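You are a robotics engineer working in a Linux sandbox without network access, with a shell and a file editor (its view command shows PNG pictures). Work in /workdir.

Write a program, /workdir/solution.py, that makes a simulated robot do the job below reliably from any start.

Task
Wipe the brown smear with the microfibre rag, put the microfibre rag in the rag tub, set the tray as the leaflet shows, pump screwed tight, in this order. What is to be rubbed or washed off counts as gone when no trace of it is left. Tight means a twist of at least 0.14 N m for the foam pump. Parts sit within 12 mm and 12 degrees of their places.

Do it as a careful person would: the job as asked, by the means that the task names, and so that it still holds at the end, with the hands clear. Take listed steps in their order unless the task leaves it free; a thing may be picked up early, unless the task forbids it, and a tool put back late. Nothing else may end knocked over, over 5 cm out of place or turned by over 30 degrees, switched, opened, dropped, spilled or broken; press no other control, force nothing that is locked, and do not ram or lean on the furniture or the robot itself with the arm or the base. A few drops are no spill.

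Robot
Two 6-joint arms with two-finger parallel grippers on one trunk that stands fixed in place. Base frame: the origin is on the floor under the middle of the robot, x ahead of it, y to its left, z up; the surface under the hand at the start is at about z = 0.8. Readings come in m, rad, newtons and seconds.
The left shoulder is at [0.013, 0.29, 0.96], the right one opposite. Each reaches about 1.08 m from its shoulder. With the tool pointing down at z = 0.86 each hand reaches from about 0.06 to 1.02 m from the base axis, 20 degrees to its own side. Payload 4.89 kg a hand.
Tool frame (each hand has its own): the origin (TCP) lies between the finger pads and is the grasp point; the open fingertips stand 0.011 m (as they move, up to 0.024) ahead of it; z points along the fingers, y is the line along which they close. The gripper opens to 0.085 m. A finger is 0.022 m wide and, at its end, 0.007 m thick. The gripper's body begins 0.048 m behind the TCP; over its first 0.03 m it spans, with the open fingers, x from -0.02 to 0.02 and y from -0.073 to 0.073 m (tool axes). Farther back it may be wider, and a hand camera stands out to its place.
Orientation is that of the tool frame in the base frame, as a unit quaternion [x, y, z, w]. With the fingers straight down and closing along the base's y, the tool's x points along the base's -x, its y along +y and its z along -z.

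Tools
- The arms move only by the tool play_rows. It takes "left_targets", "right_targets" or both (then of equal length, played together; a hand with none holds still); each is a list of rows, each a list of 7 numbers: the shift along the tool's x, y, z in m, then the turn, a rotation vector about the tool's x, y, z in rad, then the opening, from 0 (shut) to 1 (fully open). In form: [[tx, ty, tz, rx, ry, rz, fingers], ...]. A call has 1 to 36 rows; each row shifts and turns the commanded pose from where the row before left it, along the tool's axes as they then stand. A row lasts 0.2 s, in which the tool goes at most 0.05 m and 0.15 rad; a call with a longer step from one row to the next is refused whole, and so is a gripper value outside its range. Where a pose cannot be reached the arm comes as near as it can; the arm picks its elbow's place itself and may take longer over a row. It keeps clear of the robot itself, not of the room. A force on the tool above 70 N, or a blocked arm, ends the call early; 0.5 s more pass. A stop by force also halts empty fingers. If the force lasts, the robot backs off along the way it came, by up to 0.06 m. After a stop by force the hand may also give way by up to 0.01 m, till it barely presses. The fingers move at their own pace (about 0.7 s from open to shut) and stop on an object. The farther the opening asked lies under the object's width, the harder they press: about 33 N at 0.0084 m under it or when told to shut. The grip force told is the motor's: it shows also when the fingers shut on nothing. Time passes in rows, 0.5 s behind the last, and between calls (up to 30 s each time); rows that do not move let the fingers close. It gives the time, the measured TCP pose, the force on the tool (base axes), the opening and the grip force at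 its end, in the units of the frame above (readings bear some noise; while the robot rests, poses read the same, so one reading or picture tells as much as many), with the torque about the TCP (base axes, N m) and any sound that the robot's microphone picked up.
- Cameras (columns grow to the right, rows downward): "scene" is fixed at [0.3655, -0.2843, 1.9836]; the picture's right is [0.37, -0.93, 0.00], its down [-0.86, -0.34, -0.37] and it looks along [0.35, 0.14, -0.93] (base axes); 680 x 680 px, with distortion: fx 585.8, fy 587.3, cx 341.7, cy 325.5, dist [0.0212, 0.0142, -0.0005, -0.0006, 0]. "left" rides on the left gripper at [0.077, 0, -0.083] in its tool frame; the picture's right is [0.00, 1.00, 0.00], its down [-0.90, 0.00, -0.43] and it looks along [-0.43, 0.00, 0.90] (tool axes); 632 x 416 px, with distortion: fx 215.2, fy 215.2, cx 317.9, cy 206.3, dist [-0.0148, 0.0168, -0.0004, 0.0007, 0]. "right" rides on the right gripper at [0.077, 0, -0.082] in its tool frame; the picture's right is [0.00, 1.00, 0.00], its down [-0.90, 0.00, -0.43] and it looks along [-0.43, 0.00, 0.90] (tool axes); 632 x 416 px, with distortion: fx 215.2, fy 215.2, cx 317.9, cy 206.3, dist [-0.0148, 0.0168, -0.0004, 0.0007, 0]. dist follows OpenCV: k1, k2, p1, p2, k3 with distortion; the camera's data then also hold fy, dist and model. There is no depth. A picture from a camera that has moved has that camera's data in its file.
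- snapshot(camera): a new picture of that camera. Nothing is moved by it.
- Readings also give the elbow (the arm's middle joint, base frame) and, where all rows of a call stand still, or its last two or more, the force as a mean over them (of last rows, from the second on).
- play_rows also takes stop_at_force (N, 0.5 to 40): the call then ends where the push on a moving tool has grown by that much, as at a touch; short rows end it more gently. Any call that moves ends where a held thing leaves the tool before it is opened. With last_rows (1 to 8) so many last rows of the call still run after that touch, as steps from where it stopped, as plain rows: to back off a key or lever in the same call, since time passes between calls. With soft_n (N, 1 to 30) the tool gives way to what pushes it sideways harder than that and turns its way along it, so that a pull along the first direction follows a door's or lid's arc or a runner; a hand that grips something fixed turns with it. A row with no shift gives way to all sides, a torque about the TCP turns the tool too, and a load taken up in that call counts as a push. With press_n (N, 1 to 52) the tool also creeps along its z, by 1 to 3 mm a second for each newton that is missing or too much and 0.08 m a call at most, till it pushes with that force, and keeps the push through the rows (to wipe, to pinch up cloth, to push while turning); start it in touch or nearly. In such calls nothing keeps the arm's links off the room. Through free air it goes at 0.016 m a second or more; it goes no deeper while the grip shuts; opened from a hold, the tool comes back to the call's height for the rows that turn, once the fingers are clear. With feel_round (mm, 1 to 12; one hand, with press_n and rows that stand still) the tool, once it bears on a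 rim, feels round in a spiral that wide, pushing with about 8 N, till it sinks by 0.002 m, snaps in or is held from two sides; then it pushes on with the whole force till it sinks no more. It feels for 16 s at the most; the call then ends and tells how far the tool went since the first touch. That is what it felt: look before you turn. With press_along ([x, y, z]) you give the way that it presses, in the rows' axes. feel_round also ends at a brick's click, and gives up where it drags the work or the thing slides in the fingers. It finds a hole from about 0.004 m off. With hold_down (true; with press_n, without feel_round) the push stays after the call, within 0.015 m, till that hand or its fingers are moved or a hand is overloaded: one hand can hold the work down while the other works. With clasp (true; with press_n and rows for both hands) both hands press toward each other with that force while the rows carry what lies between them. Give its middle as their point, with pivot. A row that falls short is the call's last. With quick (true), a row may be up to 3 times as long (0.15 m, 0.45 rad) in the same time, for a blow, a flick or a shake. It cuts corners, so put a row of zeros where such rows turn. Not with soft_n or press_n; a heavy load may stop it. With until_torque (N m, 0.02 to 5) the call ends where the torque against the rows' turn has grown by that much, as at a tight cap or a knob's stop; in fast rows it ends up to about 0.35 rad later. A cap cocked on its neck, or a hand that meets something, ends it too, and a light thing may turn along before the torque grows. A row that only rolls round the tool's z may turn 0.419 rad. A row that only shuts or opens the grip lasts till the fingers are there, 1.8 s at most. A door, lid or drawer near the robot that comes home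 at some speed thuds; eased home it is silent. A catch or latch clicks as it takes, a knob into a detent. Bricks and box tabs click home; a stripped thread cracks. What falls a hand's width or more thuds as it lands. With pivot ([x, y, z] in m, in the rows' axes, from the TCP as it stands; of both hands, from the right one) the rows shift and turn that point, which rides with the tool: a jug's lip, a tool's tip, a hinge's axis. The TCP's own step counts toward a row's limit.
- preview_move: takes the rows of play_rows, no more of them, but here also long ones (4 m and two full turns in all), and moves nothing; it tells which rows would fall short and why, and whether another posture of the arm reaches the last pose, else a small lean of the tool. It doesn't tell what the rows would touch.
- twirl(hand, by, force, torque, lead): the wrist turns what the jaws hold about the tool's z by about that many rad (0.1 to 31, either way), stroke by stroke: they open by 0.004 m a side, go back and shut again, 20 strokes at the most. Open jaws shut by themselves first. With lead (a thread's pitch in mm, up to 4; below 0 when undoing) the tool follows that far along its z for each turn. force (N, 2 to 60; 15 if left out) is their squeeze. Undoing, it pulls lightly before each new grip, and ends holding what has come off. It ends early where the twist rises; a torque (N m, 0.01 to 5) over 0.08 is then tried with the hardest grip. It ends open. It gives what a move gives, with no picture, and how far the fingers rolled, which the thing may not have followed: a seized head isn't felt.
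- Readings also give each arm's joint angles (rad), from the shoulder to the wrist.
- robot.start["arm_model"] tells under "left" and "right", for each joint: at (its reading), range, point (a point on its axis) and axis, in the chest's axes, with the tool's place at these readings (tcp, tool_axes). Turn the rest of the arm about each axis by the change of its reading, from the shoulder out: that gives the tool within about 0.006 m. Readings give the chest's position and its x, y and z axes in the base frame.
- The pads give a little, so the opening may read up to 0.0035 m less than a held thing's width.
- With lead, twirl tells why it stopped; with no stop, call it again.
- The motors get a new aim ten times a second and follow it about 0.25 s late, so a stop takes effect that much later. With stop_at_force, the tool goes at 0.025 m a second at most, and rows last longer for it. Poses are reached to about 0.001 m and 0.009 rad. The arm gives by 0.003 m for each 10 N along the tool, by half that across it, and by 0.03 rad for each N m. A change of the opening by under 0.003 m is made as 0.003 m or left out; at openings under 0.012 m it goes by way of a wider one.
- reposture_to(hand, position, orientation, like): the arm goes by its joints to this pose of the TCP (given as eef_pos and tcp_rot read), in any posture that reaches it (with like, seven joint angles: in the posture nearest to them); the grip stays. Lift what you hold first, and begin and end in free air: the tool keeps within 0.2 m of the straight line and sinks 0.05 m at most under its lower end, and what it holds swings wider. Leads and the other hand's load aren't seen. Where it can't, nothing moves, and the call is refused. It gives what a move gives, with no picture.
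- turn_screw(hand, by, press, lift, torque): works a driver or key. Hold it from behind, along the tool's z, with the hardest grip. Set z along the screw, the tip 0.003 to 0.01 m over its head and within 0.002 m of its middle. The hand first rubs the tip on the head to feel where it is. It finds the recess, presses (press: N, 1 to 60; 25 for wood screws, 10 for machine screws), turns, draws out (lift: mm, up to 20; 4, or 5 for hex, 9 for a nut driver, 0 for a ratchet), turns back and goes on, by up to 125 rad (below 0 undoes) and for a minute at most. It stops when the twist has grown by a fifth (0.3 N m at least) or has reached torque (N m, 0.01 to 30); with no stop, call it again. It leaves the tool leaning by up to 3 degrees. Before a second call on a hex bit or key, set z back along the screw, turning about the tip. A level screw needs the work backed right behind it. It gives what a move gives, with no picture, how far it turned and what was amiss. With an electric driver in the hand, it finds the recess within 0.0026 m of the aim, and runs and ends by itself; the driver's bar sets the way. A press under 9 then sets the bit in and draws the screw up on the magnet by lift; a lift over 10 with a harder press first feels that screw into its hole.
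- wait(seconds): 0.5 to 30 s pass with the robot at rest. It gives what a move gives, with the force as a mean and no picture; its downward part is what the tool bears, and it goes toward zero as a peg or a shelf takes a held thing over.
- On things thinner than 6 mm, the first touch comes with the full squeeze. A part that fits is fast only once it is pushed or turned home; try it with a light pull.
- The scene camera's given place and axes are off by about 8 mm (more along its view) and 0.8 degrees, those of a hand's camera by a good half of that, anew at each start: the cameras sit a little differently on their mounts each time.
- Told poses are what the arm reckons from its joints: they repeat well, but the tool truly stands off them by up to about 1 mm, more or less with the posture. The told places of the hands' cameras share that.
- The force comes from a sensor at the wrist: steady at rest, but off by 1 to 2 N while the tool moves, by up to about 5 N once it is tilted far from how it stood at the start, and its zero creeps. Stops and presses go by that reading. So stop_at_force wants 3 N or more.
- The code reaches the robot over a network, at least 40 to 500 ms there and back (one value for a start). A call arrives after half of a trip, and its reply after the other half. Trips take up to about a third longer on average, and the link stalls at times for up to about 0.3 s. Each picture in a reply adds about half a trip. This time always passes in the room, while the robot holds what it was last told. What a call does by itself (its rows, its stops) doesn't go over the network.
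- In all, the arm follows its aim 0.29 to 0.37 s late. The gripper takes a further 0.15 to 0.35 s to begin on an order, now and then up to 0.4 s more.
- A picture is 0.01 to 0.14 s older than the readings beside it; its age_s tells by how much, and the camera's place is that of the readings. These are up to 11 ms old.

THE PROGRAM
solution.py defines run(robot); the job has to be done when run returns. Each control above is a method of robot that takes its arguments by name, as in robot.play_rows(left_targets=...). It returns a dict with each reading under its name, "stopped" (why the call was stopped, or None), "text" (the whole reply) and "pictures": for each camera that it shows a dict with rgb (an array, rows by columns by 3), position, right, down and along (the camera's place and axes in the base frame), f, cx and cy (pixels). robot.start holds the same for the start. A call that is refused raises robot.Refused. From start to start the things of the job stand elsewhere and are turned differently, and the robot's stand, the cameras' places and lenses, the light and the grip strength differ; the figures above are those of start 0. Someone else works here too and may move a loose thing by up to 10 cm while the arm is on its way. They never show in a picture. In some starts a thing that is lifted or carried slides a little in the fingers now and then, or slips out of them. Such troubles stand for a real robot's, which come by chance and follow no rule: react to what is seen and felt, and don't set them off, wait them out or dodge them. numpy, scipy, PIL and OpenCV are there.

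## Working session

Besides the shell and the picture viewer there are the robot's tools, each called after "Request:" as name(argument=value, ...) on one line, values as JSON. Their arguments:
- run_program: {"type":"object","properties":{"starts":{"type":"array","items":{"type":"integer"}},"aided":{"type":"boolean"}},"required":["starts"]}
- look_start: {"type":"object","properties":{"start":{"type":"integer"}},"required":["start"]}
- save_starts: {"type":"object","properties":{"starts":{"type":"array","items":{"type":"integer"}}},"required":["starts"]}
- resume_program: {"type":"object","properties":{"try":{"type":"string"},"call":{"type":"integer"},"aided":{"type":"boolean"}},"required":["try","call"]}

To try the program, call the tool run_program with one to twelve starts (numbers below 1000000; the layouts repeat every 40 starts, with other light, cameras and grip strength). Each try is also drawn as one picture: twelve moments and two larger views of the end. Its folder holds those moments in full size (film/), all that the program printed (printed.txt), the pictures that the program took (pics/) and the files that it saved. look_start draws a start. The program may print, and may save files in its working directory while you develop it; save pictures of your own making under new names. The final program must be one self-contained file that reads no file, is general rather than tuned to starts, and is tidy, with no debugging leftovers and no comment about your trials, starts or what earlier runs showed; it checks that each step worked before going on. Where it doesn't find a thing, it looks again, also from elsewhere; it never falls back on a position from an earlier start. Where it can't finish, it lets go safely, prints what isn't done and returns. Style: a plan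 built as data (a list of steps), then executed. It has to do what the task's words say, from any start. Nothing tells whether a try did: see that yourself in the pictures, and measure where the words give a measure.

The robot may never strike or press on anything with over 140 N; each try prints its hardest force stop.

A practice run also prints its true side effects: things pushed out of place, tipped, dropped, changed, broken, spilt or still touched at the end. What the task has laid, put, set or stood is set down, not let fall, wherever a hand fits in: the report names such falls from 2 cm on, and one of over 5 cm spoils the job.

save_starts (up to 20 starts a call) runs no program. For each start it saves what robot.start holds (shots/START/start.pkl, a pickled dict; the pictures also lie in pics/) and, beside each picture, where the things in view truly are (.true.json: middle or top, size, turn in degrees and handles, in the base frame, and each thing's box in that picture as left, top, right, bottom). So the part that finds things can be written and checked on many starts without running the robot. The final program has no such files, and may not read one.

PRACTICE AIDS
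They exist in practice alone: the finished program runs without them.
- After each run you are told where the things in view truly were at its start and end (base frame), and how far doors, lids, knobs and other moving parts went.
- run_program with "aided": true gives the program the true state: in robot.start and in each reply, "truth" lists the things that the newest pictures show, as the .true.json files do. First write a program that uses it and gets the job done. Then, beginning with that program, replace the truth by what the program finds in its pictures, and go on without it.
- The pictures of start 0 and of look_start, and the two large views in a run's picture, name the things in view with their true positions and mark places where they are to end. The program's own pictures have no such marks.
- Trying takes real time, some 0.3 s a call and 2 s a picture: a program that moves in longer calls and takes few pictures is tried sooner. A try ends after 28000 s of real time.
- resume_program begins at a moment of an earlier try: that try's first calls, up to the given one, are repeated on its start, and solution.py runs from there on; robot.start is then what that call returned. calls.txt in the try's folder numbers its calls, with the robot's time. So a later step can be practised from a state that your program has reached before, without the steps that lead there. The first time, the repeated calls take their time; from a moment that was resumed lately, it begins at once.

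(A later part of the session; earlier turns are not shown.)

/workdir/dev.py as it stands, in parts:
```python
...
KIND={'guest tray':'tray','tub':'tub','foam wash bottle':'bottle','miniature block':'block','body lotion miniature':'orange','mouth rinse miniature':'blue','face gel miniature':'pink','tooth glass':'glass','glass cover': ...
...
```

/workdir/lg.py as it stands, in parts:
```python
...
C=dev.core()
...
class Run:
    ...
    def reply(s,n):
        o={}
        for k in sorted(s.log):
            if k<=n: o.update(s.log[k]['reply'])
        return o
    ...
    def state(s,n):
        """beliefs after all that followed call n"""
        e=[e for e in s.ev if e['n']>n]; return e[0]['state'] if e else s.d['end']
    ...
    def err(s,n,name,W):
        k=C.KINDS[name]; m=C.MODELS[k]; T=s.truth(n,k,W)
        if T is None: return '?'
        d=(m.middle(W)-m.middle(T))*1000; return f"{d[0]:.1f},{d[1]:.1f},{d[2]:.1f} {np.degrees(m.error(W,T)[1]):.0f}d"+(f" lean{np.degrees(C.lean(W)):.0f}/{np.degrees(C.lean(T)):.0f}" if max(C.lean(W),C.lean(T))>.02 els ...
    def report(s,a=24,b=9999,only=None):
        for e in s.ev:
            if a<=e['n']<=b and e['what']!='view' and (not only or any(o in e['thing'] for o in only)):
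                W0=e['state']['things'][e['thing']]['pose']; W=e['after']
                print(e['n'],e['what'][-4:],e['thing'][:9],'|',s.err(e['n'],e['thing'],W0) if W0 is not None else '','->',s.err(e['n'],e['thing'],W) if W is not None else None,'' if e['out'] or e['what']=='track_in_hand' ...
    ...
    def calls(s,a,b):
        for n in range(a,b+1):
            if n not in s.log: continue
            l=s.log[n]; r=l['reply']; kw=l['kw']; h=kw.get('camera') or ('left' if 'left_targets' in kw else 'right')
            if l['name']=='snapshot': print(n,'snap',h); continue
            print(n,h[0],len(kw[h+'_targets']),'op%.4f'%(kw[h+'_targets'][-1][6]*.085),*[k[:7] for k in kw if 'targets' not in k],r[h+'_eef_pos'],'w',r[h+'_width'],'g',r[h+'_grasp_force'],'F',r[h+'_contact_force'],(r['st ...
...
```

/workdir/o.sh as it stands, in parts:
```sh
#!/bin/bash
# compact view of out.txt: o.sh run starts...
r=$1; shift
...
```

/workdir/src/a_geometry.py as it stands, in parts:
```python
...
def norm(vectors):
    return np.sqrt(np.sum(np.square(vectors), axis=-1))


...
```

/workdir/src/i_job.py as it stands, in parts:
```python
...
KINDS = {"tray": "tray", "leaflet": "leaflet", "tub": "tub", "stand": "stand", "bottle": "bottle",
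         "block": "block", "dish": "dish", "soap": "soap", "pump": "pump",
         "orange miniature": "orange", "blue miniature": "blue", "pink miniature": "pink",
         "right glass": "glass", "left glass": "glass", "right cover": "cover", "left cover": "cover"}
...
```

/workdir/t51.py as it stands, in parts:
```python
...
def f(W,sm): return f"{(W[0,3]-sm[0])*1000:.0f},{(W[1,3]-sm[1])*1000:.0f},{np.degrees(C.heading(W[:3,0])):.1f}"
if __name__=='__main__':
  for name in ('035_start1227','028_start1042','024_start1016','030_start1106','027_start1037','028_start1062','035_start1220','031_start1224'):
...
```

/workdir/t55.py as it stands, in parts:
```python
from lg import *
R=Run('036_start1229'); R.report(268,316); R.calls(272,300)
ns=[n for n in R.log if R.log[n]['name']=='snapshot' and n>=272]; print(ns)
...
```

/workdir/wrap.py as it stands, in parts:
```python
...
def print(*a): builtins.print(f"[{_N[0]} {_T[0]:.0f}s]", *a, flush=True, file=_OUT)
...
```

```bash
cd /workdir && cat src/d_fitting.py | sed -n 95,292p
```

```text
    """The motions (columns: shift and turn) that are a given size along and about each of the axes."""
    return np.kron(np.eye(2), axes) * np.r_[np.ones(3) * shifts, np.ones(3) * turns]


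def climb(evidence, poses, motions, allowed=None, rounds=6):
    """The best pose that ever smaller random motions lead to from the given ones."""
    def rate(tried):
        return scores(evidence, tried)[0] - (0 if allowed is None else 2 * ~allowed(tried))

    values = rate(poses)
    for k in range(rounds):
        keep = np.argsort(-values)[:max(3, 24 >> k)]
        steps = 0.7 ** k * RANDOM.normal(size=(240 // len(keep), len(keep), 6)) @ motions.T
        steps[0] = 0
        tried = nudged(poses[keep], steps, evidence[0].model.centre)
        values = rate(tried.reshape(-1, 4, 4)).reshape(steps.shape[:2])
        poses, values = tried[values.argmax(0), np.arange(len(keep))], values.max(0)
    return poses[values.argmax()]


ROUND = np.linspace(0, 2 * np.pi, 180, endpoint=False)
SPOKES = np.c_[np.cos(ROUND), np.sin(ROUND), 0 * ROUND]
APART = np.abs(wrap(ROUND - ROUND[:, None]))


def label_votes(evidence, where):
    """For each angle round a labelled thing, how well a view agrees with its label being centred there."""
    radius, low, high, span = evidence.model.label
    points = radius * SPOKES + np.linspace(low + 0.004, high - 0.004, 9)[:, None, None] * UP
    facing, rows, columns = evidence.look_up(where[None], points.reshape(-1, 3), np.tile(SPOKES, (9, 1)))
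    paper = np.pad(evidence.view.chance(LABEL_PAINTS) * evidence.seen, 1)[rows, columns]
    votes = ((facing - 0.3).clip(0) * (paper - evidence.read(-2, rows, columns))).reshape(9, -1).mean(0)
    return ((np.radians(span) - APART) / ROUND[1] + 0.5).clip(0, 1) @ votes


def nozzle_votes(evidence, where):
    """For each angle round the pump, how well a view agrees with its nozzle pointing there."""
    points = (np.linspace(0.021, 0.032, 5)[:, None, None] * SPOKES + NOZZLE_HEIGHT * UP).reshape(-1, 3)
    _, rows, columns = evidence.look_up(where[None], points, points)
    key, seen = evidence.read(slice(-2, None), rows, columns)
    eye = apply(inverse(where), evidence.view.eye[None])[0]
    hidden = np.any([part.screens(eye, points, 10.0 if "mint" in part.paints else 1.0, 0.002)
                     for part in evidence.model.solids[:-1]], axis=0)
    sunken = apply(where, points)[:, 2] < COUNTER + 0.001
    votes = (~hidden * (key - 0.35 * seen) - 2 * sunken).reshape(5, -1).mean(0) - 0.1 * (SPOKES @ where[2, :3]).clip(0)
    return (APART < NOZZLE_SPAN) @ votes


def front_of(votes):
    """The angle that the votes speak for, and the doubt in it."""
    belief = np.exp((votes - votes.max()) / 0.25)
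    mean = belief @ np.exp(1j * ROUND) / belief.sum()
    offsets = wrap(ROUND - np.angle(mean))
    return ROUND[np.argmax(belief * (2 - np.abs(offsets).clip(max=1)))], np.sqrt(belief @ offsets ** 2 / belief.sum())


def outline(view, model, where):
    """Per part, points along its visible outline and their outward normals in the picture."""
    eye = apply(inverse(where), view.eye[None])[0]
    for part in model.parts:
        towards = eye - part.middle[:3, 3]
        if part.role == "bulk" or (part.flat and towards @ part.middle[:3, 2] < 0.25 * norm(towards)):
            continue
        corners, pixels = silhouette(view, part, where)
        if len(corners) < 3:
            continue
        sides = np.roll(pixels, -1, 0) - pixels
        ends = np.r_[0, np.cumsum(norm(sides))]
        along = np.linspace(0, ends[-1], int(np.clip(ends[-1] / 2.5, 6, 150)), endpoint=False)
        k = np.searchsorted(ends, along, side="right") - 1
        share = ((along - ends[k]) / norm(sides)[k])[:, None]
        points = corners[k] * (1 - share) + np.roll(corners, -1, 0)[k] * share
        keep = np.ones(len(points), bool)
        for other in model.solids:
            if other is not part and not part.flat:
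                keep &= ~other.screens(eye, points, 10.0 if other.paints[0] == part.paints[0] else 1.0)
        if keep.any():
            yield part, points[keep], (sides[k] @ [[0, -1], [1, 0]] / norm(sides)[k, None])[keep]


def edge_gaps(view, model, where, reach, seen):
    """Match a model's outline to the edges within `reach` pixels of it.

    Gives the outline's seen points, the pixels that each moves outward per metre along the
    base axes, the pixels by which it should, the trust in that, and the edge's contrast over the grain.
    """
    offsets = np.arange(-reach - 2, reach + 2.1, 0.5)
    found = [(np.zeros((0, 3)), np.zeros((0, 3)), np.zeros(0), np.zeros(0), np.zeros(0))]
    for part, points, normals in outline(view, model, where):
        points = apply(where, points)
        grid = view.project(points)[:, None] + offsets[:, None] * normals[:, None]

        def profile(image):
            return sum(sampled(image, grid + k * normals[:, None, ::-1] * [1, -1]) for k in (-1, 0, 1)) / 3

        colour = profile(view.colour)
        if part.role == "line":
            light = colour.mean(-1) * (1 if part.paints == ("gold",) else -1)
            sharpness = 2 * light[:, 4:-4] - light[:, :-8] - light[:, 8:]
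            merit = (light[:, 4:-4] - np.maximum(light[:, :-8], light[:, 8:])) / 0.12
        else:
            sharpness = norm(colour[:, 6:-2] - colour[:, 2:-6])
            own = profile(view.chance(part.paints))
            merit = (0.25 + 0.75 * (own[:, :-8] - own[:, 8:])).clip(0) * np.sqrt(sharpness / 0.15)
        rows = np.arange(len(points))[:, None]
        k = np.argmax(merit * (1 - 0.3 * np.abs(offsets[4:-4]) / reach), 1)[:, None]
        trust = merit[rows, k][:, 0].clip(0, 1) ** 2
        near = (k + np.arange(-2, 3)).clip(1, merit.shape[1] - 2)
        k = near[rows, sharpness[rows, near].argmax(1)[:, None]]
        before, peak, after = sharpness[rows, k + np.arange(-1, 2)].T
        bend = np.minimum(before - 2 * peak + after, -1e-6)
        gaps = offsets[4:-4][k[:, 0]] + (0.25 * (before - after) / bend).clip(-0.3, 0.3)
        keep = sampled(seen.view(np.uint8), grid[rows, k + [0, 4, 8]]).min(1) > 0
        local = (points - view.eye) @ view.pose[:3, :3]
        across = normals * view.camera.focal / local[:, 2:]
        pulls = np.c_[across, -np.sum(across * local[:, :2], 1) / local[:, 2]] @ view.pose[:3, :3].T
        found.append([column[keep] for column in (points, pulls, gaps, trust, peak - 1.5 * view.grain)])
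    return [np.concatenate(column) for column in zip(*found)]


def balance(edges, reach, about):
    """The normal equations for a shift and a turn about a point that would close the gaps."""
    points, pulls, gaps, trust, _ = edges
    rows = np.c_[pulls, np.cross(points - about, pulls)]
    weights = trust / (1 + (gaps / (0.3 * reach)) ** 2) ** 2 / 3.0
    return rows.T @ (weights[:, None] * rows), rows.T @ (weights * gaps)


def fitted(evidence, start, motions, reaches=(5, 3, 2, 2)):
    """The pose within about `motions` of `start` whose outline lies on the pictures' edges."""
    where, moved, model = start, np.zeros(6), evidence[0].model
    for reach in reaches:
        edges = zip(*(edge_gaps(entry.view, model, where, reach, entry.seen) for entry in evidence))
        stiffness, force = balance(map(np.concatenate, edges), reach, model.middle(where))
        step = np.linalg.solve(motions.T @ stiffness @ motions + np.eye(6), motions.T @ force - moved)
        moved += step
        where = nudged(where, motions @ step, model.centre)
    return where


def backing(evidence, where):
    """The share of the model's seen outline that lies on edges of the pictures, more or less as its colours agree."""
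    edges = zip(*(edge_gaps(entry.view, entry.model, where, 4, entry.seen) for entry in evidence))
    _, _, gaps, _, contrast = map(np.concatenate, edges)
    share = np.sum((1.8 - np.abs(gaps)).clip(0, 1) * (contrast / 0.05).clip(0, 1)) / (len(gaps) + 5)
    return share + 0.25 * scores(evidence, where[None])[0][0]


def best_fit(evidence, starts, motions, reaches, favour=0.0):
    """The best backed of the fits from several poses, and its backing. The first pose may be favoured."""
    fits = []
    for start in starts:
        where = fitted(evidence, start, motions, reaches)
        fits.append((where, backing(evidence, where)))
        if fits[-1][1] + favour > 0.85:
            break
    return max(fits, key=lambda fit: fit[1] + favour * (fit is fits[0]))


def marks_aligned(views, tray):
    """The tray's pose turned to where its printed marks show best."""
    turned = tray @ spin("z", np.radians(np.arange(-30, 31, 3)) - heading(tray[:3, 0]))
    return max(turned, key=lambda where: sum(
        edge_gaps(view, MODELS["tray"], where, 2, ~view.unseen)[3].sum() for view in views))


def calibrate(views, tray):
    """Correct the cameras' mounts by their views of the tray and of their own open finger pads."""
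    cameras = list(dict.fromkeys(view.camera for view in views))
    slack = np.concatenate([[.02, .02, 1e-4, 1e-4, 1e-4, .2]] + [np.repeat([.006, .008], 3)] * len(cameras)
                           + [np.repeat([5e-4, 1.2e-3], 3)] * len(views))
    state = np.zeros(len(slack))
    tools, start = [view.tool for view in views], tray
    for reach in (14, 9, 6, 4, 3, 2, 2, 2):
        stiffness, force = np.diag(slack ** -2.0), -state / slack ** 2
        for k, view in enumerate(views):
            mount = 6 + 6 * cameras.index(view.camera) + np.arange(6)
            stray = 6 + 6 * len(cameras) + 6 * k + np.arange(6)
            for model, where, unseen in ((MODELS["tray"], tray, view.unseen),
                                         (OPEN_PADS, view.tool, view.camera.blind)):
                motion = np.zeros((6, len(slack)))
                motion[:, mount] = -np.kron(np.eye(2), view.pose[:3, :3])
                if where is tray:
                    motion[:, stray] = -np.eye(6)
                    motion[:, :6] = np.eye(6)
                    motion[:3, 5] = np.cross(UP, view.eye - tray[:3, 3])
                matrix, vector = balance(edge_gaps(view, model, where, reach, ~unseen), reach, view.eye)
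                stiffness += motion.T @ matrix @ motion
                force += motion.T @ vector
        state += np.linalg.solve(stiffness, force)
        steps = state.reshape(-1, 6)
        tray = nudged(start, steps[0], np.zeros(3))
        for camera, step in zip(cameras, steps[1:]):
            camera.mount = camera.told_mount @ pose(step[:3], step[3:])
        for view, tool, step in zip(views, tools, steps[1 + len(cameras):]):
            view.tool = nudged(tool, step, view.camera.mount[:3, 3])
            view.mask_robot()
    return tray
```

```bash
cd /workdir && export OMP_NUM_THREADS=1 && python - <<'E'
from lg import *
R=Run('036_start1229')
R.calls(286,312)
R.report(286,330)
t=[t for t in R.reply(312)['truth'] if 'block' in t['name'] or 'holder' in t['name']]
print(t)
print([t['name'] for t in R.reply(312)['truth']])
E
grep -n "true_pose" -A22 dev.py | head -50
```

```text
286 r 19 op0.0680 [0.4744, -0.3257, 0.9128] w 0.0683 g 0.0 F [-0.1, -0.8, 0.5] 
287 snap right
288 r 3 op0.0680 [0.4748, -0.3251, 0.8927] w 0.0683 g 0.0 F [-0.2, -1.1, 0.9] 
289 r 14 op0.0680 stop_at [0.475, -0.3251, 0.8271] w 0.0683 g 0.1 F [0.0, -0.8, 0.5] 
290 r 1 op0.0330 [0.4749, -0.3251, 0.8271] w 0.042 g 19.4 F [0.0, -0.6, 0.3] 
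291 r 3 op0.0330 [0.4744, -0.3249, 0.8663] w 0.042 g 20.0 F [0.0, -0.4, 0.1] 
292 snap right
293 r 11 op0.0330 [0.637, -0.0647, 0.8854] w 0.0325 g 0.1 F [-0.1, -0.9, 0.5] stopped in row 10 (right hand): the held thing left the tool; the comm
294 r 15 op0.0330 [0.6289, -0.0647, 0.9473] w 0.0325 g 0.0 F [-0.4, -0.2, -0.1] 
295 snap right
296 r 14 op0.0330 [0.6512, -0.235, 0.8963] w 0.0325 g 0.1 F [0.3, 0.8, -1.0] 
297 snap right
298 r 12 op0.0330 [0.6275, -0.1211, 0.9497] w 0.0325 g 0.1 F [-0.5, -1.4, 1.1] 
299 snap right
300 r 8 op0.0330 [0.6904, -0.0244, 1.0446] w 0.0325 g 0.0 F [-0.1, -1.0, 0.7] 
301 snap right
302 r 10 op0.0330 [0.6405, -0.1995, 0.9951] w 0.0325 g 0.0 F [-0.2, 1.0, -0.8] 
303 snap right
304 r 10 op0.0330 [0.6913, -0.0241, 1.0452] w 0.0325 g 0.0 F [-0.8, -1.5, 0.9] 
305 snap right
306 r 10 op0.0330 [0.6391, -0.1988, 0.9939] w 0.0325 g 0.1 F [0.1, 1.1, -1.1] 
307 snap right
308 r 10 op0.0330 [0.6921, -0.0242, 1.0438] w 0.0325 g 0.0 F [-0.4, -1.4, 0.5] 
309 snap right
310 r 10 op0.0330 [0.6392, -0.1992, 0.9946] w 0.0325 g 0.0 F [-0.2, 1.8, -0.8] 
311 snap right
312 r 10 op0.0330 [0.6914, -0.0249, 1.0454] w 0.0325 g 0.0 F [-0.3, -1.1, 1.2] 
287 rack block | 0.3,-0.1,0.0 0d -> 0.5,-0.1,0.0 0d 
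292 hand block | 0.4,0.2,-1.1 0d -> 0.5,0.2,-1.1 0d 
295 rack block | 22.1,58.2,-15.6 12d -> 8.1,-6.3,-12.0 4d 
299 cate block | 8.1,-6.3,-12.0 4d -> -0.7,3.0,-12.0 1d 
301 rack tray | -0.3,-0.7,0.0 0d -> 0.0,-0.5,0.0 0d 
301 rack bottle | -0.9,-0.9,0.5 1d -> -1.2,0.1,0.5 1d 
301 rack pump | 0.1,-0.4,-2.3 3d -> 0.7,-0.3,-2.3 3d 
301 rack soap | -0.8,-0.1,0.0 1d -> -0.6,-0.2,0.0 1d 
301 rack right cov | 0.8,-0.1,-0.0 1d -> 0.0,-0.7,0.2 1d 
301 rack left cove | 0.2,0.3,0.2 1d -> 0.0,0.1,0.4 1d 
301 rack block | -0.7,3.0,-12.0 1d -> -1.9,3.3,-12.0 1d 
301 rack pink mini | -0.2,-0.5,0.0 16d -> -0.1,-0.4,0.0 18d 
303 rack tray | 0.0,-0.5,0.0 0d -> -0.3,0.2,0.0 0d 
303 rack bottle | -1.2,0.1,0.5 1d -> -0.8,1.0,0.5 1d 
303 rack pump | 0.7,-0.3,-2.3 3d -> 0.5,1.0,-2.3 3d 
303 rack soap | -0.6,-0.2,0.0 1d -> -0.9,0.7,0.0 1d 
303 rack left glas | -0.7,-0.7,-0.5 0d -> -0.8,0.1,-0.5 0d 
303 rack right cov | 0.0,-0.7,0.2 1d -> -0.1,0.1,0.3 1d 
303 rack left cove | 0.0,0.1,0.4 1d -> -0.2,0.4,0.4 1d 
303 rack block | -1.9,3.3,-12.0 1d -> -1.4,4.1,-12.0 2d 
305 rack tray | -0.3,0.2,0.0 0d -> -0.1,-0.5,0.0 0d 
305 rack bottle | -0.8,1.0,0.5 1d -> -1.7,0.5,0.5 1d 
305 rack pump | 0.5,1.0,-2.3 3d -> 0.5,0.2,-2.3 3d 
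305 rack soap | -0.9,0.7,0.0 1d -> -0.8,-0.0,0.0 1d 
305 rack right cov | -0.1,0.1,0.3 1d -> -0.2,-0.1,0.4 1d 
305 rack left cove | -0.2,0.4,0.4 1d -> -0.1,0.2,0.4 1d 
305 rack block | -1.4,4.1,-12.0 2d -> -2.1,4.0,-12.0 1d 
305 rack pink mini | -0.1,-0.4,0.0 18d -> -0.3,-0.7,0.0 18d 
307 rack tray | -0.1,-0.5,0.0 0d -> -0.2,-0.7,0.0 0d 
307 rack bottle | -1.7,0.5,0.5 1d -> -0.8,0.2,0.5 1d 
307 rack pump | 0.5,0.2,-2.3 3d -> 0.1,0.4,-2.3 3d 
307 rack soap | -0.8,-0.0,0.0 1d -> -0.9,-0.2,0.0 0d 
307 rack right cov | -0.2,-0.1,0.4 1d -> -0.1,-0.5,0.4 1d 
307 rack left cove | -0.1,0.2,0.4 1d -> -0.1,-0.1,-0.2 1d 
307 rack block | -2.1,4.0,-12.0 1d -> -1.4,3.3,-12.0 2d 
309 rack tray | -0.2,-0.7,0.0 0d -> -0.2,-0.3,0.0 0d 
309 rack bottle | -0.8,0.2,0.5 1d -> -1.3,0.3,0.5 1d 
309 rack pump | 0.1,0.4,-2.3 3d -> 0.4,0.3,-2.3 3d 
309 rack soap | -0.9,-0.2,0.0 0d -> -0.8,0.2,0.0 0d 
309 rack right cov | -0.1,-0.5,0.4 1d -> -0.2,-0.3,0.1 1d 
309 rack left cove | -0.1,-0.1,-0.2 1d -> 0.0,0.3,0.1 1d 
309 rack block | -1.4,3.3,-12.0 2d -> -2.2,3.8,-12.0 1d 
309 rack pink mini | -0.3,-0.7,0.0 18d -> -0.3,-0.4,0.0 18d 
311 rack tray | -0.2,-0.3,0.0 0d -> -0.3,-0.5,0.0 0d 
311 rack bottle | -1.3,0.3,0.5 1d -> -0.9,0.2,0.5 1d 
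311 rack pump | 0.4,0.3,-2.3 3d -> -0.1,0.3,-2.3 3d 
311 rack soap | -0.8,0.2,0.0 0d -> -0.9,-0.0,0.0 1d 
311 rack left glas | -0.8,0.1,-0.5 0d -> -0.9,0.0,-0.5 0d 
311 rack right cov | -0.2,-0.3,0.1 1d -> -0.3,-0.5,0.2 1d 
311 rack left cove | 0.0,0.3,0.1 1d -> -0.1,0.1,-0.3 1d 
311 rack block | -2.2,3.8,-12.0 1d -> -1.5,3.6,-12.0 2d 
313 rack tray | -0.3,-0.5,0.0 0d -> -0.3,-0.5,0.0 0d 
313 rack bottle | -0.9,0.2,0.5 1d -> -1.2,0.0,0.5 1d 
313 rack pump | -0.1,0.3,-2.3 3d -> 0.1,0.3,-2.3 3d 
313 rack soap | -0.9,-0.0,0.0 1d -> -1.0,0.1,0.0 0d 
313 rack right cov | -0.3,-0.5,0.2 1d -> -0.3,-0.4,-0.0 1d 
313 rack left cove | -0.1,0.1,-0.3 1d -> -0.2,0.2,-0.1 1d 
313 rack block | -1.5,3.6,-12.0 2d -> -2.2,3.8,-12.0 1d 
313 rack pink mini | -0.3,-0.4,0.0 18d -> -0.3,-0.5,0.0 18d 
315 rack tray | -0.3,-0.5,0.0 0d -> -0.0,-0.5,0.0 0d 
315 rack bottle | -1.2,0.0,0.5 1d -> -0.9,0.3,0.5 1d 
315 rack pump | 0.1,0.3,-2.3 3d -> 0.1,0.7,-2.3 3d 
315 rack soap | -1.0,0.1,0.0 0d -> -0.7,0.1,0.0 1d 
315 rack left glas | -0.9,0.0,-0.5 0d -> -0.9,-0.0,-0.5 0d 
315 rack right cov | -0.3,-0.4,-0.0 1d -> 0.1,-0.3,0.3 1d 
315 rack left cove | -0.2,0.2,-0.1 1d -> -0.1,0.2,-0.2 1d 
315 rack block | -2.2,3.8,-12.0 1d -> -1.2,3.5,-12.0 2d 
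[{'name': 'miniature block', 'centre': [0.615, -0.123, 0.828], 'size': [0.125, 0.042, 0.024], 'yaw': -80.0, 'tilt': 13, 'foot_top_z': [0.804, 0.851]}]
['microfibre rag', 'brown smear', 'tub', 'guest tray', 'foam wash bottle', 'miniature block', 'body lotion miniature', 'mouth rinse miniature', 'face gel miniature', 'tooth glass', 'glass cover', 'tooth glass', 'glass cover', 'china dish', 'guest soap', 'foam pump']
10:def true_pose(C,t):
11-    k=KIND[t['name']]; yaw=np.radians(t['yaw'])
12-    if k=='tub': return C.shift(t['top'][0],t['top'][1],t['top'][2]-.004)@C.spin('z',yaw+np.pi/2)
13-    m=C.MODELS[k]
14-    if k=='pump':
15-        tl=np.radians(t['tilt'])
16-        if t['tilt']<30: R=C.spin('z',yaw-np.pi/2)
17-        elif t['tilt']<86: R=C.spin('z',yaw-np.pi/2)@C.spin('y',tl)
18-        else: R=C.spin('z',yaw)@C.spin('x',tl)
19-        return C.pose(t['centre'])@R@C.shift(-.008,0,-.0825)@C.spin('z',np.pi)
20-    return C.pose(t['centre'])@C.spin('z',yaw+np.pi/2)@C.shift(z=-t['size'][2]/2)
21-def true_things(C,s):
22-    import truth
23-    out=[]
24-    for n,ts in truth.things(s%40).items():
25-        if n in KIND:
26:            for t in ts: out.append((KIND[n],true_pose(C,t)))
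27-    return out
28-np.set_printoptions(precision=4,suppress=True,linewidth=170)
29-def toolpose(C,st,h): return C.pose(st[h+'_eef_pos'],C.Rotation.from_quat(st[h+'_tcp_rot']).as_rotvec())
30-def views(C,d,names,cams=None):
31-    from util import ld
32-    cams={} if cams is None else cams; out=[]
33-    for n in names:
34-        e=ld(f'{d}/{n}.pkl'); st=e['st']
35-        h=min(('left','right'),key=lambda h:np.linalg.norm(np.array(st[h+'_eef_pos'])-e['cam']['position']))
36-        T=toolpose(C,st,h)
37-        if h not in cams: cams[h]=C.Camera(e['cam'],T)
38-        v=C.View(cams[h],e['cam'],T); v.hand=h; v.truth=e.get('truth'); v.width=st[h+'_width']; v.name=n; out.append(v)
39-    return out,cams
40-SHOW=dict(counter=(215,205,170),smear=(150,100,0),glass=(0,255,255),murk=(0,150,200),rag=(110,140,90),purple=(150,0,200),brown=(70,45,30),white=(255,255,255),card=(230,200,255),steel=(130,130,140),black=(20,20,20),yellow=(255,230,0),label=(200,220,80),green=(0,130,0),leaf=(120,255,0),mint=(100,255,180),tube=(190,255,190),teal=(0,90,90),blue=(0,60,255),pink=(255,60,160),orange=(255,130,0),wood=(170,80,40),hole=(90,0,0))
41-def classmap(v): return np.clip(sum(v.chances[k][...,None]/255.*np.array(c) for k,c in SHOW.items()),0,255).astype(np.uint8)
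```

```bash
cd /workdir && grep -l "" runs/0[2-3]*/printed.txt | wc -l; grep -H "slipped" runs/*/printed.txt | sed 's/printed.txt://; s/runs\///' | cut -c1-140
```

```text
1
015_start12/[33 86s] setback (clear the smear): the left glass has slipped out of the fingers
```

```bash
cd /workdir && cat mk.py ev.sh fin.py; sed -n 1,95p src/d_fitting.py; cat t49.py; nproc
```

```text
"""python mk.py final | python mk.py dev [LAST=n] [RESUME=('014_start0',3)] [STOP_ON_FAIL=0] [EXTRA=@file]"""
import sys,dev
src=dev.source()
if sys.argv[1]=='dev':
    o=dict(LAST='None',RESUME='None',STOP_ON_FAIL='1',EXTRA='None'); o.update(a.split('=',1) for a in sys.argv[2:])
    if o['EXTRA'].startswith('@'): o['EXTRA']=repr(open(o['EXTRA'][1:]).read())
    src+='\n'+''.join(f'{k} = {v}\n' for k,v in o.items())+open('/workdir/wrap.py').read()
open('/workdir/solution.py','w').write(src); compile(src,'solution.py','exec'); print(len(src.splitlines()),'lines')
#!/bin/bash
# only the unusual lines
for d in runs/$1_start*; do echo -n "${d#*start}: "; grep -v "done: \|\] take " $d/out.txt | sed -e 's/ miniature//g; s/setback //; s/the //g; s/ [0-9]*s\]/]/; s/pump is tight after/tight/; s/, under a twist of//; s/ m from where it was//; s/NOT DONE \[\] //; s/ m above its place//' | tr '\n' ';' | cut -c1-${W:-700}; echo; done
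"""end errors (mm / deg) against the true tray, from the last truth in an aided log"""
from lg import *
SH={'bottle':'bot','pump':'pump','dish':'dish','soap':'soap','right glass':'rg','left glass':'lg','right cover':'rc','left cover':'lc','block':'blk','orange miniature':'or','blue miniature':'bl','pink miniature':'pk'}
for d in sorted(sum([glob.glob(f'runs/{a}*/log.pkl') for a in sys.argv[1:]],[])):
    R=Run(d.split('/')[1]); last={}
    for n in sorted(R.log):
        tr=R.log[n]['reply'].get('truth') or []
        for k in {t['name'] for t in tr}:
            ts=[t for t in tr if t['name']==k]
            if k in dev.KIND and (len(ts)>1 or dev.KIND[k] not in('glass','cover')): last[dev.KIND[k]]=ts
    if 'tray' not in last: continue
    P={'tray':dev.true_pose(C,last['tray'][0])}; o=[]
    for name,(sup,place,_) in C.SEATS.items():
        P[name]=P[sup]@(C.shift(z=.0175) if name=='pump' else place); k=C.KINDS[name]; m=C.MODELS[k]
        if k not in last: continue
        e=min(m.error(dev.true_pose(C,t),P[name]) for t in last[k])
        o.append(f"{SH[name]} {e[0]*1000:.0f}/{np.degrees(e[1]):.0f}" if e[0]<.03 else '')
    print(R.name,' '.join(o))


# ------------------------------------------------------------------ finding models in pictures

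WELL_BACKED, UNBACKED = 0.5, 0.32


def silhouette(view, part, where):
    """The part's corners that lie on its outline in the picture, in their order, and their pixels."""
    pixels = view.project(apply(where, part.corners)).clip(-4000, 4000)
    order = cv2.convexHull(pixels.astype(np.float32), returnPoints=False)[:, 0]
    return part.corners[order], pixels[order]


def covered(view, placed, grow=1):
    """The pixels that the given (part, pose) pairs take up, unless they lie behind the camera."""
    mask = np.zeros(view.camera.shape, np.uint8)
    for part, where in placed:
        if np.any((apply(where, part.corners) - view.eye) @ view.pose[:3, 2] > 0):
            cv2.fillConvexPoly(mask, silhouette(view, part, where)[1].round().astype(np.int32), 1)
    return cv2.dilate(mask, np.ones((2 * grow + 1,) * 2, np.uint8)) > 0


class Evidence:
    """How far each pixel of a view speaks for each of a model's coats, and against the bare ground.

    Pixels that are `masked` tell nothing, but water the rest down by the share `doubt`.
    """

    def __init__(self, view, model, masked=False, doubt=0.0):
        self.view, self.model = view, model
        self.seen = ~(view.unseen | masked)
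        heeded = self.seen + doubt * (masked & ~view.unseen)
        layers = []
        for coat in model.coats:
            own = view.chance(coat)
            ground = view.chance([paint for paint in GROUND if paint not in coat] or GROUND[:1])
            layers.append((own - ground - 0.25 * (1 - own - ground)) * self.seen)
        layers += [heeded, view.chance([model.key]) * self.seen, self.seen]
        self.percents = np.pad([(100 * layer).astype(np.int8) for layer in layers], ((0, 0), (1, 1), (1, 1)))

    def read(self, layers, rows, columns):
        """The evidence of a coat, or else whether a pixel is heeded (-3), key-coloured (-2) or seen (-1)."""
        return self.percents[layers, rows, columns] / 100

    def look_up(self, poses, points, normals):
        """For points of the model: how squarely they face the camera, and their rows and columns."""
        camera = self.view.camera
        relative = inverse(self.view.pose) @ poses
        local = apply(relative, points)
        facing = -np.sum(normals @ np.swapaxes(relative[:, :3, :3], 1, 2) * local, -1) / norm(local)
        pixels = local[..., :2] / np.maximum(local[..., 2:], 1e-3) * camera.focal + camera.centre + 1.5
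        return (facing, pixels[..., 1].clip(0, camera.shape[0] + 1).astype(int),
                pixels[..., 0].clip(0, camera.shape[1] + 1).astype(int))

    def sums(self, poses):
        """Per pose and coat, with the halo last: the summed evidence, the seen weight, the whole weight."""
        model = self.model
        facing, rows, columns = self.look_up(poses, model.points, model.normals)
        weight, groups = facing.clip(0), np.eye(len(model.coats))[model.coat_of]
        body = [(weight * value) @ groups for value in (
            self.read(model.coat_of, rows, columns), self.read(-3, rows, columns), 1.0)]
        facing, rows, columns = self.look_up(poses, model.halo, model.halo_normals)
        weight = (1 - np.abs(facing) / 0.35).clip(0)
        halo = [(weight * value).sum(1) for value in (self.read(-2, rows, columns), self.read(-1, rows, columns), 1.0)]
        return np.stack([np.c_[b, h] for b, h in zip(body, halo)])


def scores(evidence, poses):
    """How well each pose agrees with the views (-1 to 1), and how many whole views of it there are."""
    sums = [entry.sums(poses) for entry in evidence]
    sight = sum(entry[1, :, :-1].sum(1) / entry[2, :, :-1].sum(1) for entry in sums)
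    value, seen, whole = sum(sums)
    means = value / (seen + 0.25 * whole / len(evidence) + 1e-6) * 1.25 ** (1 / np.maximum(sight, 1))[:, None]
    weights = np.sqrt(whole[:, :-1] + 1.0)
    return np.sum(means[:, :-1] * weights, 1) / weights.sum(1) - means[:, -1], sight


def proposals(evidence, rests, level, count=250):
    """Poses that put some key-coloured point of the model on a pixel of that colour."""
    model, view = evidence.model, evidence.view
    strength = blurred(view.chance([model.key]) * evidence.seen, 1.0)
    strength = (strength > 0.35) * strength / np.sqrt(cv2.blur(strength, (31, 31)) + 0.01)
    if not strength.any():
        return np.zeros((0, 4, 4))
    total = np.cumsum(strength.ravel(), dtype=float)
    pixels = view.camera.pixels.reshape(-1, 2)[np.searchsorted(total, RANDOM.random(count) * total[-1])]
    keyed = np.array([model.key in coat for coat in model.coats])[model.coat_of]
    poses = spin("z", RANDOM.uniform(-np.pi, np.pi, count)) @ rests[RANDOM.integers(len(rests), size=count)]
    points = apply(poses, RANDOM.choice(model.points[keyed], count)[:, None])[:, 0]
    return pose(view.on_level(pixels, level + points[:, 2]) - points) @ poses


def freedom(shifts, turns, axes=np.eye(3)):
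    """The motions (columns: shift and turn) that are a given size along and about each of the axes."""
from t33 import *
np.set_printoptions(precision=3,suppress=True,linewidth=170)
for name,n in (('035_start1227',118),('029_start1067',106)):
    R=Run(name); j=job_at(R,n) ; j.scene=j.planner.scene=R.scene(R.state(n)); sc=j.scene; p=sc['pump']; pl=j.planner
    print(name,'pump',p.pose[:3,3],p.pose[:3,2],p.pose[:3,0],'stand',sc['stand'].pose[:3,3],'err',R.err(n,'pump',p.pose))
    g=C.GRASPS['pump']; picks=p.pose@g.poses; hand='right'
    st=C.station_strain(hand,picks,C.LIFT); ok=np.isfinite(st)
    opened=picks[ok][:,None]@C.shift(z=-np.array([0,.02,.05,.085])); shut=C.shift(z=[0,.02,.04])@picks[ok][:,None]
    w=np.minimum(g.widths[ok][:,None]+np.repeat([2*C.FINGER_ROOM,0],[4,3]),.085)
    gaps=pl.gaps(hand,np.concatenate([opened,shut],1),w,[p]).min(1); names=['counter','back','left']+[t.name for t in sc.known([p])]+['arm']
    for k in np.argsort(-gaps.min(1))[:10]:
        T=picks[ok][k]; print(f"w {g.widths[ok][k]} tilt {np.degrees(C.lean(T@C.DOWN)):.0f} strain {st[ok][k]:.1f} z {T[:3,2]}",{names[i]:round(float(gaps[k,i])*1000,1) for i in np.argsort(gaps[k])[:3]})
    tr=pl.transfer(p,p.pose,j.goal_of('pump')); print('direct',tr.cost,tr.width); tr=pl.relay(p,j.goal_of('pump')); print('relay',tr.cost,tr.width)
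R=Run('035_start1227'); ns=[n for n in R.log if R.log[n]['name']=='snapshot' and 112<=n<=118]
save('v/a.png',grid([R.draw(n,names=['stand','pump','leaflet'],crop=(0,416,0,632)) for n in ns[-3:]],3))
2
```

```bash
cd /workdir && ls runs | wc -l; grep -H "slipped" runs/*/out.txt | sed 's/out.txt://; s/runs\///; s/has slipped out of the fingers//; s/setback//' | cut -c1-140; cat t33.py | head -30; cat wrap.py
```

```text
150
017_start0/[278 576s]  (put the block in its place): the block 
017_start4/[109 293s]  (put the pump in the bottle): the pump 
017_start4/[323 800s]  (put the block in its place): the block 
017_start5/[634 1326s]  (put the pink miniature in its place): the pink miniature 
018_start4/[228 575s]  (put the left glass in its place): the left glass 
018_start5/[126 315s]  (put the pump in the bottle): the pump 
019_start0/[204 462s]  (put the right glass in its place): the right glass 
022_start27/[270 624s]  (put the block in its place): the block 
022_start6/[34 92s]  (clear the smear): the right cover 
023_start22/[93 236s]  (stand the bottle on the tray): the bottle 
024_start1008/[276 654s]  (put the block in its place): the block 
024_start1015/[183 452s]  (put the dish in its place): the dish 
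024_start1015/[211 509s]  (put the soap in its place): the soap 
026_start1030/[195 496s]  (put the soap in its place): the soap 
027_start1009/[211 568s]  (put the soap in its place): the soap 
028_start1052/[191 493s]  (put the soap in its place): the soap 
028_start1062/[314 760s]  (put the right glass in its place): the right glass 
028_start1062/[423 975s]  (put the blue miniature in its place): the blue miniature 
031_start1204/[187 482s]  (put the dish in its place): the dish 
031_start1204/[228 567s]  (put the right glass in its place): the right glass 
031_start1204/[256 624s]  (put the left glass in its place): the left glass 
031_start1213/[89 211s]  (stand the bottle on the tray): the bottle 
035_start1220/[89 258s]  (stand the bottle on the tray): the bottle 
035_start1223/[176 507s]  (put the dish in its place): the dish 
035_start1223/[204 567s]  (put the soap in its place): the soap 
036_start1225/[211 504s]  (put the right glass in its place): the right glass 
036_start1229/[293 631s]  (put the block in its place): the block 
036_start1231/[213 524s]  (put the soap in its place): the soap 
036_start1237/[92 214s]  (stand the bottle on the tray): the bottle 
import sys
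from lg import *
def job_at(R,n):
    st=R.state(n-1) if not [e for e in R.ev if e['n']==n and e['what']=='view'] else R.at(n)
    j=C.Job(types.SimpleNamespace(start=R.reply(n),Refused=Exception)); j.scene=j.planner.scene=R.scene(st); j.arms.opening=dict(st['opening'])
    for k,v in st['job'].items(): setattr(j,k,j.scene[v] if k=='held' and v else v)
    return j
def why(s,hand,end,load=C.NO_LOAD,but=()):
    start=s.arms.tool(hand); width=max(s.arms.opening[hand],min(s.arms.width(hand),.085)); radii=np.r_[C.BALL_RADII,load[:,3]]
    ways=s.ways(hand,start,end,200); P=C.Posture(hand,ways); balls=P.balls(width)
    gaps=np.concatenate([s.scene.gaps(np.concatenate([balls,C.apply(ways,load[:,:3])],-2),radii,but),C.apart(balls,s.arms.balls(C.other(hand)))[...,None]/2-.012],-1)
    least=np.minimum(gaps[:,:1],gaps[:,-1:]).clip(max=.012)-.003
    names=['counter','back','left']+[t.name for t in s.scene.known(but)]+['arm']
    print(hand,'from',start[:3,3].round(2),start[:3,2].round(2),'roll %.1f'%P.roll[0,0],'to',end[:3,3].round(2),end[:3,2].round(2),'roll %.1f'%P.roll[0,-1],'ease',P.ease[0,[0,-1]].round(2))
    print(' blocked:',{n:round(float(b),2) for n,b in zip(names,(gaps<=least).any(1).mean(0)) if b>0},'ease',(P.ease<=P.ease[0,0].clip(max=0)-.1).any(1).mean(),'roll',(np.abs(np.diff(P.roll))>=1.5).any(1).mean())
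    print(' ease',P.ease[0].round(1)); print(' span',P.span[0].round(2)); print(' roll',P.roll[0].round(1))


# ================================================================== DEV WRAPPER
import copy, builtins, pickle, time, traceback
_LOG, _EV, _N, _T = [], [], [0], [0.0]
_OUT = open('out.txt', 'w')
def print(*a): builtins.print(f"[{_N[0]} {_T[0]:.0f}s]", *a, flush=True, file=_OUT)
class _Spy:
    def __init__(s, robot): s._r = robot; s.start = robot.start; s.Refused = robot.Refused
    def __getattr__(s, name):
        f = getattr(s._r, name)
        def g(**kw):
            if _N[0] > 620: raise RuntimeError('too many calls')
            o = f(**kw); _N[0] += 1; _T[0] = o.get('time', _T[0])
            _LOG.append(dict(n=_N[0], name=name, kw=kw, reply={k: v for k, v in o.items() if k != 'pictures'},
                             cam={h: {k: v for k, v in c.items() if k != 'rgb'} for h, c in (o.get('pictures') or {}).items()}))
            if o.get('stopped') and not ({'stop_at_force', 'until_torque'} & set(kw)): print('STOPPED', o['stopped'])
            return o
        return g
def _state(job):
    sc = job.scene
    return dict(n=_N[0], things={k: dict(pose=t.pose, lost=t.lost, riders=[r.name for r in t.riders], votes=t.votes) for k, t in sc.things.items()},
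                low=sc.low.copy(), high=sc.high.copy(), smear=sc.smear, opening=dict(job.arms.opening),
                cams={h: dict(mount=c.mount, told_mount=c.told_mount, counter_colour=c.counter_colour) for h, c in job.arms.cameras.items()},
                job={k: (v.name if isinstance(v, Thing) else copy.deepcopy(v)) for k, v in vars(job).items() if k not in ('arms', 'scene', 'planner')})
def _restore(job, st):
    sc = job.scene
    for k, d in st['things'].items():
        t = sc[k]; t.pose, t.lost, t.votes, t.riders = d['pose'], d['lost'], d['votes'], [sc[r] for r in d['riders']]
    sc.low, sc.high, sc.smear = st['low'], st['high'], st['smear']; job.arms.opening = dict(st['opening'])
    for k, v in st['job'].items(): setattr(job, k, sc[v] if k == 'held' and v else v)
def _spy_method(cls, name):
    f = getattr(cls, name)
    def g(self, thing, *a, **k):
        before = _state(_JOB[0]); out = f(self, thing, *a, **k)
        _EV.append(dict(what=name, n=_N[0], thing=thing.name, state=before, after=thing.pose, out=out, votes=thing.votes)); return out
    setattr(cls, name, g)
_JOB = []
for _m in ('track', 'track_in_hand', 'locate'): _spy_method(Scene, _m)
_view = Arms.view
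def _view2(self, hand):
    v = _view(self, hand); _EV.append(dict(what='view', n=_N[0], hand=hand, state=_state(_JOB[0]))); return v
Arms.view = _view2
_take = Worker.take
def _take2(self, thing, tr):
    t = thing.pose @ tr.grasp
    print(f"take {thing.name} {tr.hand} cost {tr.cost:.2f} w {tr.width} tilt {np.degrees(lean(t @ DOWN)):.0f} roll {Posture(tr.hand, t).roll:.1f} to {tr.goal.support}"); return _take(self, thing, tr)
Worker.take = _take2
def run(robot):
    spy = _Spy(robot)
    if RESUME:
        old = pickle.load(open(f'/workdir/runs/{RESUME[0]}/log.pkl', 'rb')); spy.start = {}
        for l in old['log']:
            if l['n'] <= dict(old['steps'])[RESUME[1]]['n']: spy.start.update(l['reply'])
    else: _LOG.append(dict(n=0, name='start', kw={}, reply={k: v for k, v in robot.start.items() if k != 'pictures'}, cam={}))
    job = Job(spy); _JOB.append(job); steps = []; first = 0; t0 = time.time(); c0 = time.process_time()
    if RESUME:
        old = pickle.load(open(f'/workdir/runs/{RESUME[0]}/log.pkl', 'rb')); first = RESUME[1]; st = dict(old['steps'])[first]
        _restore(job, st); _N[0] = st['n']
        for h in HANDS:
            l = [l for l in old['log'] if h in l['cam']][0]; r = [k for k in old['log'] if k['n'] == l['n'] - 1][0]['reply']
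            c = job.arms.cameras[h] = Camera(dict(l['cam'][h], rgb=np.zeros((416, 632, 3))), pose(r[h + '_eef_pos'], Rotation.from_quat(r[h + '_tcp_rot']).as_rotvec()))
            vars(c).update(st['cams'][h])
        _LOG.extend(l for l in old['log'] if l['n'] <= st['n']); steps = [s for s in old['steps'] if s[0] < first]
    def dump(): pickle.dump(dict(log=_LOG, ev=_EV, steps=steps, end=_state(job), resume=RESUME), open('log.pkl', 'wb'))
    try:
        bad = []
        for k, step in list(enumerate(PLAN))[first:LAST]:
            steps.append((k, _state(job)))
            if not carry_out(job, step):
                bad.append(step.purpose)
                if STOP_ON_FAIL or k == 0: break
            dump()
        steps.append((k + 1, _state(job)))
        if EXTRA: exec(EXTRA, globals(), dict(job=job, robot=spy))
        print('NOT DONE', bad, 'real', round(time.time() - t0), 'cpu', round(time.process_time() - c0))
    except Exception:
        print(traceback.format_exc()); builtins.print('CRASH', traceback.format_exc().splitlines()[-1])
    try: dump()
    except Exception as e: builtins.print('dump failed', e)
```

```bash
cd /workdir && export OMP_NUM_THREADS=1 && cat > t50.py <<'E'
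from lg import *
import re,subprocess
def slips():
    for l in subprocess.getoutput('grep -H "slipped" runs/*/out.txt').splitlines():
        m=re.match(r'runs/(.*)/out.txt:\[(\d+) .*: the (.*) has slipped',l); yield m[1],int(m[2]),m[3]
if __name__=='__main__':
  for name,n,th in slips():
    R=Run(name); k=C.KINDS[th]
    ev=[e for e in R.ev if e['what']=='locate' and e['thing']==th and e['n']>n][:1]
    if not ev: print(name,n,th,'no locate'); continue
    e=ev[0]; ts=[t for t in R.reply(e['n']).get('truth') or [] if dev.KIND.get(t['name'])==k]
    tray=R.state(n)['things']['tray']['pose'][:3,3]
    t=min(ts,key=lambda t:np.linalg.norm(np.array(t['centre'])-e['after'][:3,3])) if ts else None
    print(name,n,e['n'],th,t and (t['centre'][2],t.get('tilt'),t.get('foot_top_z'),'r %.3f'%np.linalg.norm((t['centre']-tray)[:2])),R.err(e['n'],th,e['after']))
E
python t50.py
```

```text
017_start0 278 block no locate
017_start4 109 pump no locate
017_start4 323 block no locate
017_start5 634 pink miniature no locate
018_start4 228 230 left glass (0.826, 85, [0.79, 0.862], 'r 0.345') 4.0,-2.1,-2.0 88d lean88/0
018_start5 126 130 pump (0.817, 93, [0.787, 0.848], 'r 0.588') -1.3,0.0,1.7 18d lean94/93
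019_start0 204 right glass no locate
022_start27 270 277 block (0.812, 0, [0.8, 0.824], 'r 0.198') -0.5,0.1,0.0 0d
022_start6 34 right cover no locate
023_start22 93 99 bottle (0.826, 90, [0.793, 0.86], 'r 0.414') 0.0,-1.4,1.2 90d lean90/0
024_start1008 276 283 block (0.812, 0, [0.8, 0.824], 'r 0.340') 0.1,-0.2,0.0 0d
024_start1015 183 189 dish (0.808, 0, [0.8, 0.816], 'r 0.399') 1.0,-0.8,0.0 2d
024_start1015 211 217 soap (0.811, 0, [0.8, 0.822], 'r 0.504') 0.9,-0.9,0.0 0d
026_start1030 195 201 soap (0.811, 0, [0.8, 0.822], 'r 0.398') -0.4,-0.0,0.0 1d
027_start1009 211 217 soap (0.811, 0, [0.8, 0.822], 'r 0.514') -0.4,-0.2,0.0 0d
028_start1052 191 197 soap (0.811, 0, [0.8, 0.822], 'r 0.193') -0.4,-0.4,0.0 0d
028_start1062 314 320 right glass (0.843, 0, [0.8, 0.885], 'r 0.404') 0.2,0.1,-0.5 0d
028_start1062 423 429 blue miniature (0.814, 90, [0.797, 0.83], 'r 0.243') 0.5,1.1,-0.6 91d lean90/0
031_start1204 187 193 dish (0.808, 0, [0.8, 0.816], 'r 0.512') -0.6,-0.2,0.0 1d
031_start1204 228 234 right glass (0.843, 0, [0.8, 0.885], 'r 0.270') -0.6,0.2,-0.5 0d
031_start1204 256 262 left glass (0.825, 88, [0.796, 0.853], 'r 0.461') -0.3,0.5,-1.0 88d lean88/0
031_start1213 89 95 bottle (0.862, 0, [0.8, 0.925], 'r 0.394') -0.4,0.2,0.5 7d
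035_start1220 89 95 bottle (0.862, 0, [0.8, 0.925], 'r 0.212') 2.1,-0.4,0.5 10d
035_start1223 176 182 dish (0.808, 0, [0.8, 0.816], 'r 0.446') 0.4,0.3,0.0 0d
035_start1223 204 210 soap (0.819, 90, [0.8, 0.838], 'r 0.444') 0.3,0.7,-0.1 90d lean90/0
036_start1225 211 218 right glass (0.843, 0, [0.8, 0.885], 'r 0.331') 0.1,0.5,-0.5 0d
036_start1229 293 299 block (0.828, 13, [0.804, 0.851], 'r 0.115') -0.7,3.0,-12.0 1d
036_start1231 213 219 soap (0.811, 0, [0.8, 0.822], 'r 0.492') -0.1,0.6,0.0 0d
036_start1237 92 98 bottle (0.862, 0, [0.8, 0.925], 'r 0.379') 0.3,-0.5,0.5 2d
```

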